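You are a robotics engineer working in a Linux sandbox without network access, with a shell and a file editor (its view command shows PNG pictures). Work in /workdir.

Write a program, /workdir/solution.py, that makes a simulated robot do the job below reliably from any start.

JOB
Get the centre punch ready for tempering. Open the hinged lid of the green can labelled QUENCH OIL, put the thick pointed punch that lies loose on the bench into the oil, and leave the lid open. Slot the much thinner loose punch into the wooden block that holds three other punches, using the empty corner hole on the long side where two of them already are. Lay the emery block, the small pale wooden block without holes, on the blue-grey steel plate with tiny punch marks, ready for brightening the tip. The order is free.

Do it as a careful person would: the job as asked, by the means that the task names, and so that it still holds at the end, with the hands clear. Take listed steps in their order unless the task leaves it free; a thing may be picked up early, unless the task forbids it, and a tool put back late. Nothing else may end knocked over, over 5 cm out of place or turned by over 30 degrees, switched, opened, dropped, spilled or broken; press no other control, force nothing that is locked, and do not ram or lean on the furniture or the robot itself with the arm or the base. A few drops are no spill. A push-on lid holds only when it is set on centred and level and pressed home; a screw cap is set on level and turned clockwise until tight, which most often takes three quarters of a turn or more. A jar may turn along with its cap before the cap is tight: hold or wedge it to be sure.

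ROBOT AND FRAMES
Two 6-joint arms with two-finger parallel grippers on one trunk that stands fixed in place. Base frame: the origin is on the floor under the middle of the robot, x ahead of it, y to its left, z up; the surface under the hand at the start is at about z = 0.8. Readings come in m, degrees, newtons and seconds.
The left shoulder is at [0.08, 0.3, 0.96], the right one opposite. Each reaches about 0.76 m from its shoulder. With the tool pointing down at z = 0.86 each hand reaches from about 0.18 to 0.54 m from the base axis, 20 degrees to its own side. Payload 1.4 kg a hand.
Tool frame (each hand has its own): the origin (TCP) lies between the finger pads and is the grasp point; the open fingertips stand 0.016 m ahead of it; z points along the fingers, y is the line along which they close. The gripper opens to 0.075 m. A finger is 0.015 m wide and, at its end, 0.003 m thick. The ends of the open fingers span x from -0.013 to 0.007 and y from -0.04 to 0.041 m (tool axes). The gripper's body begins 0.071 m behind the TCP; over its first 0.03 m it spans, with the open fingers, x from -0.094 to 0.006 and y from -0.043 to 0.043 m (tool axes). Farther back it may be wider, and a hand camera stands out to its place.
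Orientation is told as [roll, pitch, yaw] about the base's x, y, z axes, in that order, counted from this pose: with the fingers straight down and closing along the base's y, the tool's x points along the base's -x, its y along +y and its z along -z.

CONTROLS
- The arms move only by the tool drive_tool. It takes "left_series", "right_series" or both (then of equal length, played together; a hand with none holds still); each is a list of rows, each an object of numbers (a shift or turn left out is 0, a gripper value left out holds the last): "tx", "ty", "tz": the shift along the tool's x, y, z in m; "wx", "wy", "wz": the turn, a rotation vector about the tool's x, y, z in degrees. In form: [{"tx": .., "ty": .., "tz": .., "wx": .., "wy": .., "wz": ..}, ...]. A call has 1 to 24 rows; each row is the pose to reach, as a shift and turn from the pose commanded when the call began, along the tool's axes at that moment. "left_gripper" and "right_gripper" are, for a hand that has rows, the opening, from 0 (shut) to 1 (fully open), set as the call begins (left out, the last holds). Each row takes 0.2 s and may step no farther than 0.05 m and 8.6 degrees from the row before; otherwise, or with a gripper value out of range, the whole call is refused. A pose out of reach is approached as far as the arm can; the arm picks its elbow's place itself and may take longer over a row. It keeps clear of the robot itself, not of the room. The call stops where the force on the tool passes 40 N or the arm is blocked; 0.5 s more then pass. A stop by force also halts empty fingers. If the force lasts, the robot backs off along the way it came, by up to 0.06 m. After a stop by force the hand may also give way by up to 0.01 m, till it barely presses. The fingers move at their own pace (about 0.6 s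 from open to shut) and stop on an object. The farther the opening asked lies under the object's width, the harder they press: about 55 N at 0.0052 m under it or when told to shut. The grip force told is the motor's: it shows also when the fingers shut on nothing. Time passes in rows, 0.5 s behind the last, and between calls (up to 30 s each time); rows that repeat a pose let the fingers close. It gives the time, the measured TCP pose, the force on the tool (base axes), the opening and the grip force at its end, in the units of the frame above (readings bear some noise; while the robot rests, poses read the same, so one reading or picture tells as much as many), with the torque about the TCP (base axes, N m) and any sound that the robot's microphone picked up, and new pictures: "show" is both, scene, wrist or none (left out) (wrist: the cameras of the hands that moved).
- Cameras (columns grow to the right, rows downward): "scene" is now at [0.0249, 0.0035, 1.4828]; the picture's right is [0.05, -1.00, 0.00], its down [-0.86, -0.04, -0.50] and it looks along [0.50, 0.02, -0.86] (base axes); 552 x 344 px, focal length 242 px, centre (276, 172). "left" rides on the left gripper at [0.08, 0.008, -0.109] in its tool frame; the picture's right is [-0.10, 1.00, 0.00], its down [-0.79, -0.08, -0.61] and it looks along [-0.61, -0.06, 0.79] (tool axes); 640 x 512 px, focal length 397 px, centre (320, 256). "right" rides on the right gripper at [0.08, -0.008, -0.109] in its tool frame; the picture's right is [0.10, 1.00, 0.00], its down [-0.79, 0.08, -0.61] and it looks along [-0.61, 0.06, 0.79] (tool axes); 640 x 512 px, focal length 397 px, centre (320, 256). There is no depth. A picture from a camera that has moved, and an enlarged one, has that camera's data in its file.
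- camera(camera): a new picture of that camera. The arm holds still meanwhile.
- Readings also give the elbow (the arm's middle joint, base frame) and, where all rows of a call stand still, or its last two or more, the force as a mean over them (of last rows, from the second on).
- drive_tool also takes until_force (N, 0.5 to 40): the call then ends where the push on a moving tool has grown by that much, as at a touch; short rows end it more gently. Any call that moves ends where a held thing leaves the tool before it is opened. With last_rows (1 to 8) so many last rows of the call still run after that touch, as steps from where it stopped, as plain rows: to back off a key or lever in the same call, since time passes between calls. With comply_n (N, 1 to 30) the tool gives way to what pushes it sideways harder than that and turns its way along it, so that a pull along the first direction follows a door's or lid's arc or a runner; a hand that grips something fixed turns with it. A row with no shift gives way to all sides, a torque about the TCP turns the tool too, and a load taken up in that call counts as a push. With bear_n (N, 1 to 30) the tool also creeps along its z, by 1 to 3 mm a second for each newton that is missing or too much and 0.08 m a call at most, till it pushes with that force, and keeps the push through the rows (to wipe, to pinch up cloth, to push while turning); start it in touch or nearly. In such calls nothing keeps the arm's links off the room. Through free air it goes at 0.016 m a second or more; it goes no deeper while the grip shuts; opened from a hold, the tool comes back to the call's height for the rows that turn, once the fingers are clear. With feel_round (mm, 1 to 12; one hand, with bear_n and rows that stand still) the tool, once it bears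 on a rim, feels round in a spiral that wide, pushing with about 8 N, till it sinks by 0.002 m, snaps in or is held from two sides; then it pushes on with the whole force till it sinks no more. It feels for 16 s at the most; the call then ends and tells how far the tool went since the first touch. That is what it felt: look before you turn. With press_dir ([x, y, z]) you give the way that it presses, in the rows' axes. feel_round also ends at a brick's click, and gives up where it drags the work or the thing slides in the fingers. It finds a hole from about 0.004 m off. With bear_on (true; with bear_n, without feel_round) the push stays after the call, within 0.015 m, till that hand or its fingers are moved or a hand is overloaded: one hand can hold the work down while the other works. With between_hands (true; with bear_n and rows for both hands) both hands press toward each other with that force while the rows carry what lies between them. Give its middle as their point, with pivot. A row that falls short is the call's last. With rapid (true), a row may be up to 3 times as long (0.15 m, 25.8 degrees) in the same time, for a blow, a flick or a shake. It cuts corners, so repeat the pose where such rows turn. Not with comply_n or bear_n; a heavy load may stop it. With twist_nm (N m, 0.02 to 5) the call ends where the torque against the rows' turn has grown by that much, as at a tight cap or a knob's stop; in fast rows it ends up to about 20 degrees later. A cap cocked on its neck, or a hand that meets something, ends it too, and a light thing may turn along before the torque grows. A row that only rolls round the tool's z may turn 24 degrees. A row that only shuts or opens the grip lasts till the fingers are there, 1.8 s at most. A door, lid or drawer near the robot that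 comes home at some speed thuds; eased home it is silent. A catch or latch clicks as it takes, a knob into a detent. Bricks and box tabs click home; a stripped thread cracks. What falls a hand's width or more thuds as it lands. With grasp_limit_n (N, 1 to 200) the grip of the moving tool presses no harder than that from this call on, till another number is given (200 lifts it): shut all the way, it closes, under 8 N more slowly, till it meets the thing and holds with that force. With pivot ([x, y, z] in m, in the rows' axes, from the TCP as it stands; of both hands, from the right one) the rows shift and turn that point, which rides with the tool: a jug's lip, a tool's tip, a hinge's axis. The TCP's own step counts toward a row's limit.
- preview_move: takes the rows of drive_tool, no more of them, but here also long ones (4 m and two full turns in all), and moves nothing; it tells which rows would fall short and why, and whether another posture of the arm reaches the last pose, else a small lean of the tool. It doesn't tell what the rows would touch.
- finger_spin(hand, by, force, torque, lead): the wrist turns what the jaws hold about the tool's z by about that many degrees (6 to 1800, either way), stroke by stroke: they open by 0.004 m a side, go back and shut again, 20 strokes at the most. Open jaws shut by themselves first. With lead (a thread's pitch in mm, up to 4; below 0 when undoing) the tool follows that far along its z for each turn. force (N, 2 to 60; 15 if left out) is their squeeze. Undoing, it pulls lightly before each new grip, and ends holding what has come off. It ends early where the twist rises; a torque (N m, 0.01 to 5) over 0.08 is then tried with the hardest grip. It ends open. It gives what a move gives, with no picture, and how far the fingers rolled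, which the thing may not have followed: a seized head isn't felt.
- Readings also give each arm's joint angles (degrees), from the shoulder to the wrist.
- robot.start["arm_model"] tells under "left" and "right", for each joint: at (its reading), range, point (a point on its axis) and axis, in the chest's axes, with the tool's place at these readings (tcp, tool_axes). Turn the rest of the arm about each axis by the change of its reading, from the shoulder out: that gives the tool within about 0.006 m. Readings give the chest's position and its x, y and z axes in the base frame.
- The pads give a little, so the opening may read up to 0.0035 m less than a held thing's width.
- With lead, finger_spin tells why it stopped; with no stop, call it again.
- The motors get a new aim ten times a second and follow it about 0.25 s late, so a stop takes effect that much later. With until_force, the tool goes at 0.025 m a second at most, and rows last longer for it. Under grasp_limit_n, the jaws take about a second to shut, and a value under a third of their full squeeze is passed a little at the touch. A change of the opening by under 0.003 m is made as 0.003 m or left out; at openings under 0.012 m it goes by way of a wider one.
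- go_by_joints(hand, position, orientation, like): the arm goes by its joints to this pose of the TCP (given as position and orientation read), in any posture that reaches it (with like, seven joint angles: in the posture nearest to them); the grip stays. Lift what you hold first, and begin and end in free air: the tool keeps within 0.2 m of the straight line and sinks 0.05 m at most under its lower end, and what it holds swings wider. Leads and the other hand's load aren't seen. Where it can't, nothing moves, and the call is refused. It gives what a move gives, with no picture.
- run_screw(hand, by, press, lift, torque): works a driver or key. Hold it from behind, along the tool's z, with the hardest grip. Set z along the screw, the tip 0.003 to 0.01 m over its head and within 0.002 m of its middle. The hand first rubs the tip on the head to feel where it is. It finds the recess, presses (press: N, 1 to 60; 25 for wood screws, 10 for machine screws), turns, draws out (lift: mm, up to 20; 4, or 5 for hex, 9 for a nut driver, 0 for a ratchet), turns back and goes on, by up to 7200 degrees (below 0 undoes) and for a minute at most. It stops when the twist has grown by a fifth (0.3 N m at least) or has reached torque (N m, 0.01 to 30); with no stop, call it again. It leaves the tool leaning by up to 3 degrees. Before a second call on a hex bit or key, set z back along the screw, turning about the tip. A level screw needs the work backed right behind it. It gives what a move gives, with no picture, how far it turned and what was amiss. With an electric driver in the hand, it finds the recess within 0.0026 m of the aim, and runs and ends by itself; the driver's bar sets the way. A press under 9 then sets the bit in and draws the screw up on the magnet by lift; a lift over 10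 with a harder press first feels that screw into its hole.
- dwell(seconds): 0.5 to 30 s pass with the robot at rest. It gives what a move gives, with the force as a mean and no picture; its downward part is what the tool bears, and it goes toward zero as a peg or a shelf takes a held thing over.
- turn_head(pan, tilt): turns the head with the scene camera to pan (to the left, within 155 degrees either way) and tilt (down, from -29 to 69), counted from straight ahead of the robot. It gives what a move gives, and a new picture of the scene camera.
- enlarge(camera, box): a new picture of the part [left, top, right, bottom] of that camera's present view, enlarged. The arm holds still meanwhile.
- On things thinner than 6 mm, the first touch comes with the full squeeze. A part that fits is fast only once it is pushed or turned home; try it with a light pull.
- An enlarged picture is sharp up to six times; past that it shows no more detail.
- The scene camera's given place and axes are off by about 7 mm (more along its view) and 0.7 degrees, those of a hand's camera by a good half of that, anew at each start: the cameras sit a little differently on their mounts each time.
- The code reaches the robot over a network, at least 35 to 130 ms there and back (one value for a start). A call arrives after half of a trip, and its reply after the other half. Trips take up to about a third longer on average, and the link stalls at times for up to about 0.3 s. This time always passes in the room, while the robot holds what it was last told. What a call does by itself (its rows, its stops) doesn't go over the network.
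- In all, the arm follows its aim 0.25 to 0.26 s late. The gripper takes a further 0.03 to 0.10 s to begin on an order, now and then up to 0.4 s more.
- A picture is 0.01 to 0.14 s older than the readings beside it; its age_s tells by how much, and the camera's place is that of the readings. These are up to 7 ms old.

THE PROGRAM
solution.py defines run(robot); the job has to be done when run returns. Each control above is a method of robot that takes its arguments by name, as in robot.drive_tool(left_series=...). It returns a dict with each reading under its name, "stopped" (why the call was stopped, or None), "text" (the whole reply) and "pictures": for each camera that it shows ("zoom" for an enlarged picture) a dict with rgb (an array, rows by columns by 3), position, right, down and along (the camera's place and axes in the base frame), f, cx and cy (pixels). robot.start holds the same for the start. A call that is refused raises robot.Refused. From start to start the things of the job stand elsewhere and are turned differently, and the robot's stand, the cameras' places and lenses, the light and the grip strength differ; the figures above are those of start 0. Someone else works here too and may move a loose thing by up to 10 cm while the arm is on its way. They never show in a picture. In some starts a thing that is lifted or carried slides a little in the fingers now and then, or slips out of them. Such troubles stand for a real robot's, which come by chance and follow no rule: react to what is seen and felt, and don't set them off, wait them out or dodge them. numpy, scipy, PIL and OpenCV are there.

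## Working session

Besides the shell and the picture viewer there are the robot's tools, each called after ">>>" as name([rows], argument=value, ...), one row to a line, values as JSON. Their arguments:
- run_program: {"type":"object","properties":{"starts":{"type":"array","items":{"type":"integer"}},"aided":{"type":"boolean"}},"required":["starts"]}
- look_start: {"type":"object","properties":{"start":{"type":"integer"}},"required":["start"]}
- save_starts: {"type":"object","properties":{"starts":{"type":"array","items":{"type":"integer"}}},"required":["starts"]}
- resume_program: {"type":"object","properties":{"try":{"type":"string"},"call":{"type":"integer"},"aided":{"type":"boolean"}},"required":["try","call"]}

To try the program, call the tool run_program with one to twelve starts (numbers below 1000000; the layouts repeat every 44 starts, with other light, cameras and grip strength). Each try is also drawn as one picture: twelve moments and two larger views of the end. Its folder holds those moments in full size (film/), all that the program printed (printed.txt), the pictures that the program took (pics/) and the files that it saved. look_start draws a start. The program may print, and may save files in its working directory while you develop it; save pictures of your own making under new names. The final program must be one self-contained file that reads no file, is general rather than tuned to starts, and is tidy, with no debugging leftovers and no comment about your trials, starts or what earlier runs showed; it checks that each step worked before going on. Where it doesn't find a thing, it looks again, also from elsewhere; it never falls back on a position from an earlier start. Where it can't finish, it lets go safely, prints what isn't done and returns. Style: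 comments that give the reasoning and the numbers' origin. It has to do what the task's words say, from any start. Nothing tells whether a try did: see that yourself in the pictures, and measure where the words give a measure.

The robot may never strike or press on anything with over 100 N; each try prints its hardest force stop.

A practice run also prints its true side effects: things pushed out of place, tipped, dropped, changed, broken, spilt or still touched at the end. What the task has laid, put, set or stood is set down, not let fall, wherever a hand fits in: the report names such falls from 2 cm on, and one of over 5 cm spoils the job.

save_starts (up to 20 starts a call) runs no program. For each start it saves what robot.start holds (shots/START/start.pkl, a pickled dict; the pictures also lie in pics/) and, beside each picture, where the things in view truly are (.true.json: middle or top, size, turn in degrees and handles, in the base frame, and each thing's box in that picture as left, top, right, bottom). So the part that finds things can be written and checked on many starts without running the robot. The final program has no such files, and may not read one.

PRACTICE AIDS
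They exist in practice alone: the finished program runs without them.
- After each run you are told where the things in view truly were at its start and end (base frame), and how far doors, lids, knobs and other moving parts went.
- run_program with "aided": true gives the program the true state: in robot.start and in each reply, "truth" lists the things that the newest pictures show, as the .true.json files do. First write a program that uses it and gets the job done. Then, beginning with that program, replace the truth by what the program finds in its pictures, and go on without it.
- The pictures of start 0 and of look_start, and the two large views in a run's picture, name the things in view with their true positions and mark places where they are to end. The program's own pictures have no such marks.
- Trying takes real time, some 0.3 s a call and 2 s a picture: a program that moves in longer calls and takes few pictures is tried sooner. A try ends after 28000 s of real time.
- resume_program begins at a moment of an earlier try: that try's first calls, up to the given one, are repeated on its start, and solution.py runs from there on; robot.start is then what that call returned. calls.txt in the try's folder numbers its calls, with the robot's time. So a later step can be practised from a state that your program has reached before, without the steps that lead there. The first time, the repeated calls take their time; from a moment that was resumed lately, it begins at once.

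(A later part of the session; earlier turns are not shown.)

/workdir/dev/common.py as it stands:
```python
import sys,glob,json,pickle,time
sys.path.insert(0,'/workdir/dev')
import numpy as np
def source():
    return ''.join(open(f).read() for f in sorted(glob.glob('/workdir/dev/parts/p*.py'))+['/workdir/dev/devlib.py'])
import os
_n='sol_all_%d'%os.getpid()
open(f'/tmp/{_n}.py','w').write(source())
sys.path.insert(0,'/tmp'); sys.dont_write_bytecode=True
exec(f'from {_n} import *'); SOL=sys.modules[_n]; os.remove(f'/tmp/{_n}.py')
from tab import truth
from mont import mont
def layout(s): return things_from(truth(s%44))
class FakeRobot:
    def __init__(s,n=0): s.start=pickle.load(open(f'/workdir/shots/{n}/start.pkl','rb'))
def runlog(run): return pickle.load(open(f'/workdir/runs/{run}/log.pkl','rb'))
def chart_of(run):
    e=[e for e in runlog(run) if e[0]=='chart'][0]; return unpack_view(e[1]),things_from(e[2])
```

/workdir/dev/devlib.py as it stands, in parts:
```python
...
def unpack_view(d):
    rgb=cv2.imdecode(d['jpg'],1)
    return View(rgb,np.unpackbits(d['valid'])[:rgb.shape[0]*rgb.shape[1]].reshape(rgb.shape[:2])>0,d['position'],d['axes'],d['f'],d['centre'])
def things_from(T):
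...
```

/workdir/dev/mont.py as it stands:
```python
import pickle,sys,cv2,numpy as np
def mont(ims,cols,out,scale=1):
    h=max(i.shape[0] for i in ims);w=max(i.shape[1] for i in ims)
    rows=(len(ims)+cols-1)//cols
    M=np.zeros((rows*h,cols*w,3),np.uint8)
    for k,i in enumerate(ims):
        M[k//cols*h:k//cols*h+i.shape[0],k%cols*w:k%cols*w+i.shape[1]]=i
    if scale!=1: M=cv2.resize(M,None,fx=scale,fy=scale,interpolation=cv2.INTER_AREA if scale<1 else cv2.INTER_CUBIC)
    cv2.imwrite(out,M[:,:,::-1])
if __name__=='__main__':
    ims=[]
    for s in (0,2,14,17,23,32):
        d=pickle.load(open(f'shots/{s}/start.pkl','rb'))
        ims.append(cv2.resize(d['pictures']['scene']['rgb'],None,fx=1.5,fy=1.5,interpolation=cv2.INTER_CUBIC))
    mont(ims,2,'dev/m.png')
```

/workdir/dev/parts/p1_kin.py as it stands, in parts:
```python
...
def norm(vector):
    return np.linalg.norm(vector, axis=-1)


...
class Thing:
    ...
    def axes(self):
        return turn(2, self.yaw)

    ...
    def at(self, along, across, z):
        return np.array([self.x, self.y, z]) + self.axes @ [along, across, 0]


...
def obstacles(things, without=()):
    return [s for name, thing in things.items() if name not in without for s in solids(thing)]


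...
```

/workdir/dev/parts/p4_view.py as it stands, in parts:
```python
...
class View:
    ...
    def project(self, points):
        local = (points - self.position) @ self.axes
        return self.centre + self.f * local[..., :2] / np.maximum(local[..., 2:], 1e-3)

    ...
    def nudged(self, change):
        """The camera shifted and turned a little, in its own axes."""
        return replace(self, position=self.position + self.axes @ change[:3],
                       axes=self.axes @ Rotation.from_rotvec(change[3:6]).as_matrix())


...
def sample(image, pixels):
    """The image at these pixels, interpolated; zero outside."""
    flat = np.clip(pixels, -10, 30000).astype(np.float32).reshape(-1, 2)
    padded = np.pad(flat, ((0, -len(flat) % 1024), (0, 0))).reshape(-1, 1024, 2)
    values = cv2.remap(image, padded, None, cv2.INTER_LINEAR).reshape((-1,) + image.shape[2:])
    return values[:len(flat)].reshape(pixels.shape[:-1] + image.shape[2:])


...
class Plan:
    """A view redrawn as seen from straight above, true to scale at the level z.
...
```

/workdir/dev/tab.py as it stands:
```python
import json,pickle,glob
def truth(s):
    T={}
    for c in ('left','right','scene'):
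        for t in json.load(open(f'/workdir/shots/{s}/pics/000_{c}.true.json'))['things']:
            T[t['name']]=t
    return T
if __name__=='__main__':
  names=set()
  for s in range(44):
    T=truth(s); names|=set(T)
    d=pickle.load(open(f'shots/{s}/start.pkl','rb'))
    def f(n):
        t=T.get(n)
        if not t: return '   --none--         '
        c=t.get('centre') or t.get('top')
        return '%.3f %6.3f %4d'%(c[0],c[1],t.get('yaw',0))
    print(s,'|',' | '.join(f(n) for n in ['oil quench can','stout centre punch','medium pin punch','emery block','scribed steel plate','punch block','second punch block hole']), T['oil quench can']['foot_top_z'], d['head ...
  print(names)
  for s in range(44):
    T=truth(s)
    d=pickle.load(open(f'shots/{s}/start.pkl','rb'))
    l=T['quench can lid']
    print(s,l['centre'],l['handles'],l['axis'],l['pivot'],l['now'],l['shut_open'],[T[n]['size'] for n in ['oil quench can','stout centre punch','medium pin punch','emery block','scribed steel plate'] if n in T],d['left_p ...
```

View /workdir/dev/m.png

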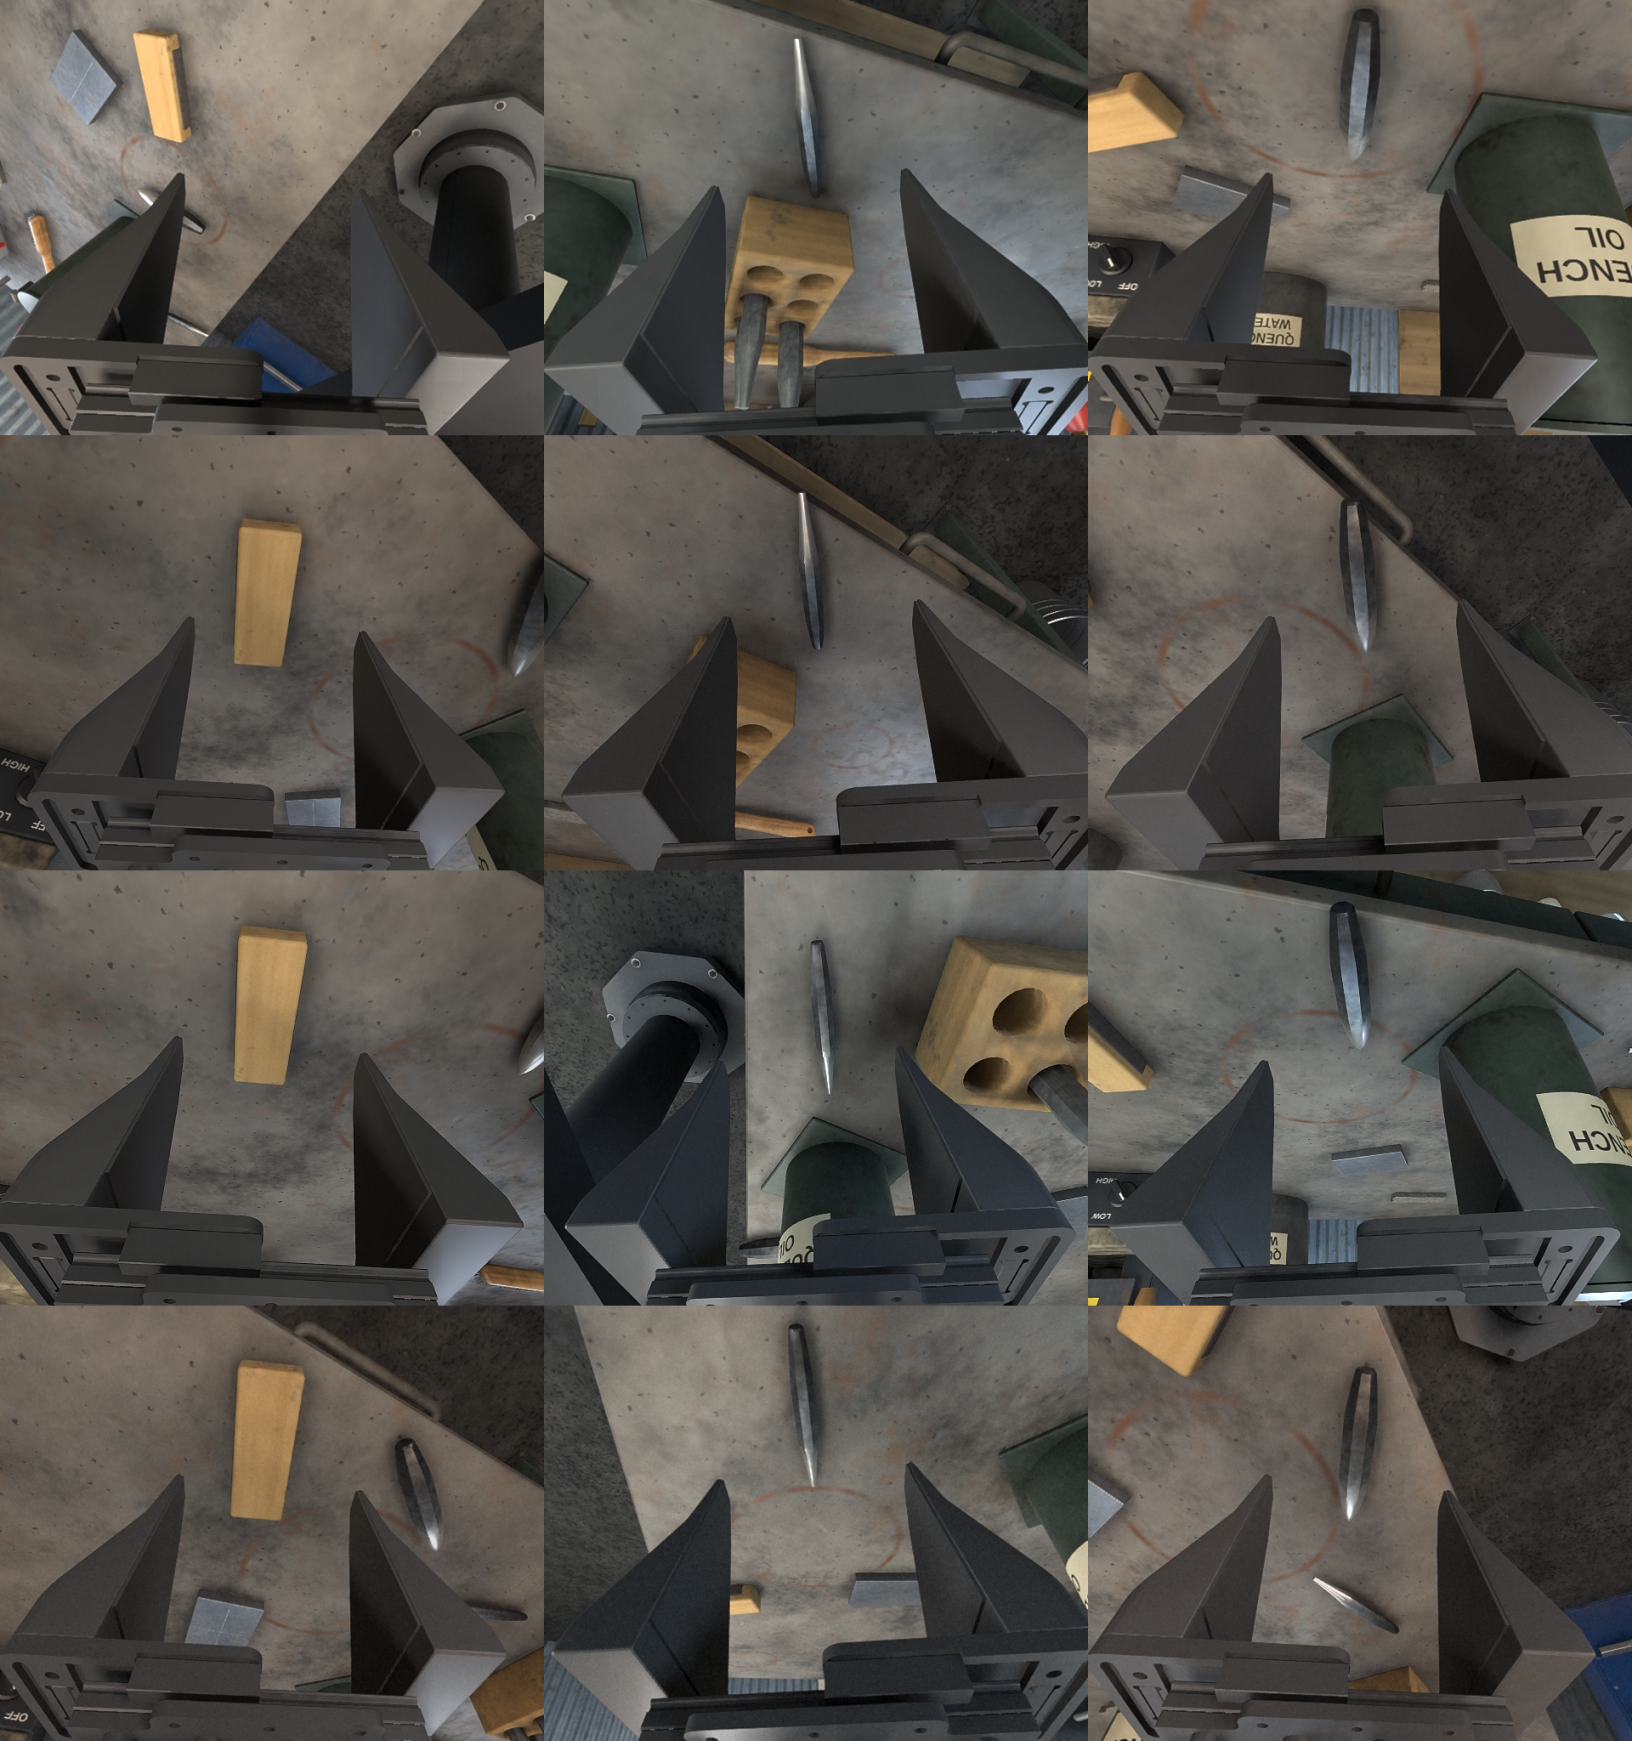

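```bash
cd /workdir/dev; cat > t21.py <<'E'
from common import *
ims=[]
for kind,idx in (('thin',-2),('thick',-1)):
  for r in ('015_start26','015_start17','015_start32','015_start2'):
    e=[e for e in runlog(r) if e[0]=='sight'][idx]
    v=unpack_view(e[4]); 
    if e[5]: v=v.nudged(e[5][1])
    t=things_from(e[6])[kind]
    a,b=np.meshgrid(np.arange(-0.08,0.08,0.0002),np.arange(-0.024,0.024,0.0002))
    P=t.centre+a[...,None]*t.axes[:,0]+b[...,None]*t.axes[:,1]
    im=sample(v.rgb,v.project(P)).copy()
    im=np.clip(im*1.5,0,255).astype(np.uint8)
    for k in range(0,800,50): im[:8,k]=(255,255,0); im[-8:,k]=(255,255,0)
    for k in range(20,240,50): im[k,:8]=(255,255,0)
    ims.append(im)
mont([ims[i] for i in (0,4,1,5,2,6,3,7)],2,'m.png')
E
python3 t21.py; python3 -c "
import json
for t in json.load(open('/workdir/shots/0/pics/000_scene.true.json'))['things']: print(t)
" | cut -c1-300
```

```text
{'name': 'quench can lid', 'centre': [0.556, 0.017, 0.986], 'handles': [[0.584, 0.015, 1.01]], 'moves': 'turns', 'axis': [-0.06, -1.0, 0.0], 'pivot': [0.495, 0.021, 0.984], 'now': -0.0, 'shut_open': [0.0, 105.0], 'box': [260, 81, 299, 116]}
{'name': 'stout centre punch', 'centre': [0.377, 0.068, 0.811], 'size': [0.116, 0.022, 0.022], 'yaw': 115.0, 'tilt': 0, 'foot_top_z': [0.8, 0.822], 'box': [243, 173, 278, 188]}
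{'name': 'oil quench can', 'centre': [0.554, 0.017, 0.89], 'size': [0.12, 0.12, 0.18], 'yaw': 86.0, 'tilt': 0, 'foot_top_z': [0.8, 0.98], 'box': [260, 106, 297, 154]}
{'name': 'medium pin punch', 'centre': [0.359, 0.298, 0.807], 'size': [0.12, 0.014, 0.014], 'yaw': 58.0, 'tilt': 0, 'foot_top_z': [0.8, 0.814], 'box': [173, 174, 202, 194]}
{'name': 'second punch block hole', 'top': [0.488, 0.289, 0.812], 'size': [0.028, 0.028], 'yaw': -90.0}
{'name': 'emery block', 'centre': [0.46, -0.255, 0.811], 'size': [0.11, 0.042, 0.023], 'yaw': 135.0, 'tilt': 0, 'foot_top_z': [0.8, 0.823], 'box': [345, 148, 371, 177]}
{'name': 'scribed steel plate', 'centre': [0.699, -0.146, 0.806], 'size': [0.1, 0.07, 0.012], 'yaw': 81.0, 'tilt': 0, 'foot_top_z': [0.8, 0.812], 'box': [309, 99, 338, 118]}
{'name': 'medium flat-nosed punch', 'centre': [0.53, 0.289, 0.877], 'size': [0.13, 0.02, 0.02], 'yaw': -7.0, 'tilt': 90, 'foot_top_z': [0.812, 0.942]}
{'name': 'punch block', 'centre': [0.53, 0.31, 0.83], 'size': [0.09, 0.135, 0.06], 'yaw': -90.0, 'tilt': 0, 'foot_top_z': [0.8, 0.86], 'box': [172, 115, 212, 157]}
{'name': 'short flat-nosed punch', 'centre': [0.572, 0.289, 0.872], 'size': [0.12, 0.019, 0.019], 'yaw': -18.0, 'tilt': 90, 'foot_top_z': [0.812, 0.932], 'box': [192, 105, 203, 123]}
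{'name': 'long flat-nosed punch', 'centre': [0.572, 0.331, 0.887], 'size': [0.15, 0.022, 0.022], 'yaw': -17.0, 'tilt': 90, 'foot_top_z': [0.812, 0.962], 'box': [176, 99, 189, 118]}
{'name': 'punch drawer', 'centre': [0.52, 0.489, 0.692], 'handles': [[0.33, 0.49, 0.7]], 'moves': 'slides', 'axis': [-1.0, 0.0, 0.0], 'now': 0.0, 'shut_open': [0.0, 0.33], 'box': [116, 192, 225, 206]}
{'name': 'abrasives drawer', 'centre': [0.52, -0.08, 0.692], 'handles': [[0.33, -0.079, 0.7]], 'moves': 'slides', 'axis': [-1.0, 0.0, 0.0], 'now': 0.0, 'shut_open': [0.0, 0.33], 'box': [225, 197, 385, 212]}
{'name': 'wire brush', 'centre': [0.767, 0.409, 0.814], 'size': [0.266, 0.03, 0.04], 'yaw': -86.0, 'tilt': 83, 'foot_top_z': [0.797, 0.832], 'handles': [[0.749, 0.484, 0.816]], 'box': [179, 85, 216, 96]}
{'name': 'forge gas knob', 'centre': [0.787, -0.288, 0.835], 'handles': [[0.778, -0.288, 0.835]], 'moves': 'turns', 'axis': [1.0, 0.0, 0.0], 'pivot': [0.796, -0.288, 0.835], 'now': 0.0, 'shut_open': [0.0, 160.0], 'box': [355, 82, 366, 94]}
{'name': 'rusty steel plate', 'centre': [0.76, -0.535, 0.805], 'size': [0.13, 0.08, 0.01], 'yaw': -2.0, 'tilt': 0, 'foot_top_z': [0.8, 0.81]}
```

View /workdir/dev/m.png

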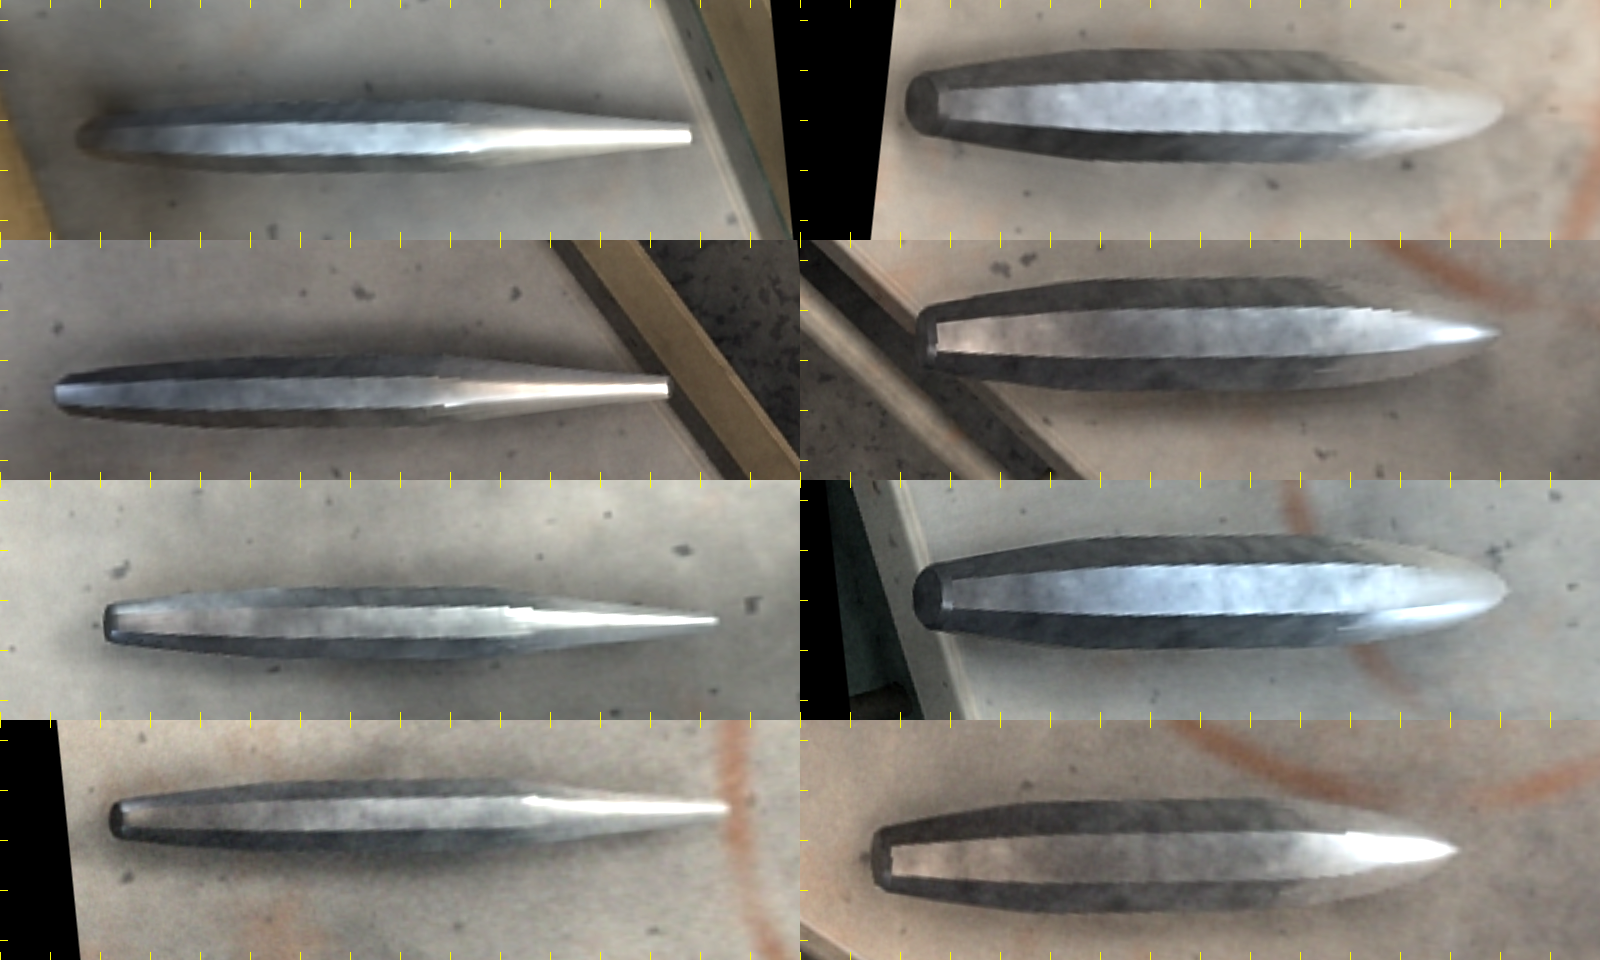

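```bash
cd /workdir/dev; cat > t22.py <<'E'
from common import *
RUNS=['015_start%d'%s for s in (17,32,39,10,2,31,14,26)]+['012_start0','014_start24']
def feat(rgb):
    l=np.log(rgb.astype(np.float32)+6); return np.stack([l.mean(-1),l[...,0]-l[...,2],l[...,1]-(l[...,0]+l[...,2])/2],-1)
R={}
for r in RUNS:
    L=runlog(r); v,T=chart_of(r)
    views=[('head',v,T)]+[('hand',unpack_view(e[4]).nudged(e[5][1]),things_from(e[6])) for e in L if e[0]=='sight' and e[5]][:20]
    for tag,v,T in views:
        e=T['bench'].x
        p=Plan(v,0.8,0.004,[(e+0.01,e+0.44),(T['rack'].y-0.7,T['rack'].y+0.2)])
        ok=p.valid&(norm(p.points-v.position)<(1.2 if tag=='head' else 0.6))
        if ok.sum()<500: continue
        base=np.median(feat(p.rgb)[ok],0)
        for k,(a,b,z) in dict(emery=(0.035,0.008,0.823),plate=(0.03,0.02,0.812),rack=(0.03,0.03,0.83),can=(0.03,0.03,0.988),wall=(0.02,0.02,0.83)).items():
            t=T['can' if k=='wall' else k]; P=np.array([t.at(x,y,z) for x in np.linspace(-a,a,7) for y in np.linspace(-b,b,5)])
            ray=P[:,None]+np.linspace(0.02,1,30)[:,None]*(v.position-P[:,None])
            if min(s(ray).min() for s in obstacles(T,[t.kind,'bench']))<0.005: continue
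            px=v.project(P)
            if (sample(v.valid.astype(np.float32),px)<0.99).any(): continue
            R.setdefault((k,tag),[]).append(np.median(feat(sample(v.rgb,px)),0)-base)
        d=feat(p.rgb)[ok]-base
        R.setdefault(('bench',tag),[]).append(np.percentile(d,85,axis=0))
for k in sorted(R):
    a=np.array(R[k]); print(k,len(a),*[np.percentile(a[:,i],[0,10,50,90,100]).round(2) for i in range(3)])
E
python3 t22.py
```

```text
('bench', 'hand') 194 [0.08 0.09 0.13 0.21 0.4 ] [0.01 0.03 0.05 0.36 0.55] [0.   0.   0.02 0.09 0.12]
('bench', 'head') 10 [0.1  0.1  0.11 0.13 0.13] [0.04 0.05 0.05 0.06 0.06] [0.   0.01 0.03 0.05 0.05]
('can', 'hand') 12 [-0.23 -0.15 -0.03  0.45  0.71] [-0.18 -0.18 -0.15 -0.05  0.02] [0.   0.   0.03 0.07 0.07]
('can', 'head') 10 [-0.19 -0.19 -0.13 -0.08 -0.05] [-0.19 -0.18 -0.16 -0.15 -0.15] [0.05 0.06 0.06 0.07 0.07]
('emery', 'hand') 59 [0.16 0.24 0.37 0.48 0.67] [0.42 0.45 0.48 0.52 0.54] [0.07 0.07 0.08 0.09 0.09]
('emery', 'head') 10 [0.34 0.36 0.41 0.43 0.43] [0.49 0.49 0.51 0.52 0.52] [0.08 0.08 0.09 0.09 0.09]
('plate', 'hand') 56 [-0.22 -0.16 -0.    0.32  0.53] [-0.35 -0.28 -0.2  -0.14 -0.1 ] [-0.02 -0.02 -0.01 -0.01 -0.  ]
('plate', 'head') 8 [-0.    0.01  0.04  0.28  0.3 ] [-0.29 -0.26 -0.23 -0.21 -0.2 ] [-0.01 -0.01 -0.01 -0.01 -0.01]
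('rack', 'hand') 30 [-0.41 -0.36 -0.03  0.08  0.12] [0.44 0.49 0.55 0.58 0.63] [0.06 0.06 0.06 0.08 0.09]
('rack', 'head') 10 [-0.29 -0.27 -0.17 -0.09 -0.02] [0.49 0.5  0.53 0.55 0.57] [0.05 0.06 0.06 0.07 0.07]
('wall', 'hand') 67 [-1.08 -0.98 -0.72 -0.53  0.49] [-0.21 -0.15 -0.07 -0.03  0.13] [0.03 0.09 0.1  0.12 0.13]
('wall', 'head') 10 [-0.72 -0.7  -0.62  0.4   0.5 ] [-0.1  -0.09 -0.06  0.11  0.13] [0.03 0.04 0.11 0.12 0.12]
```

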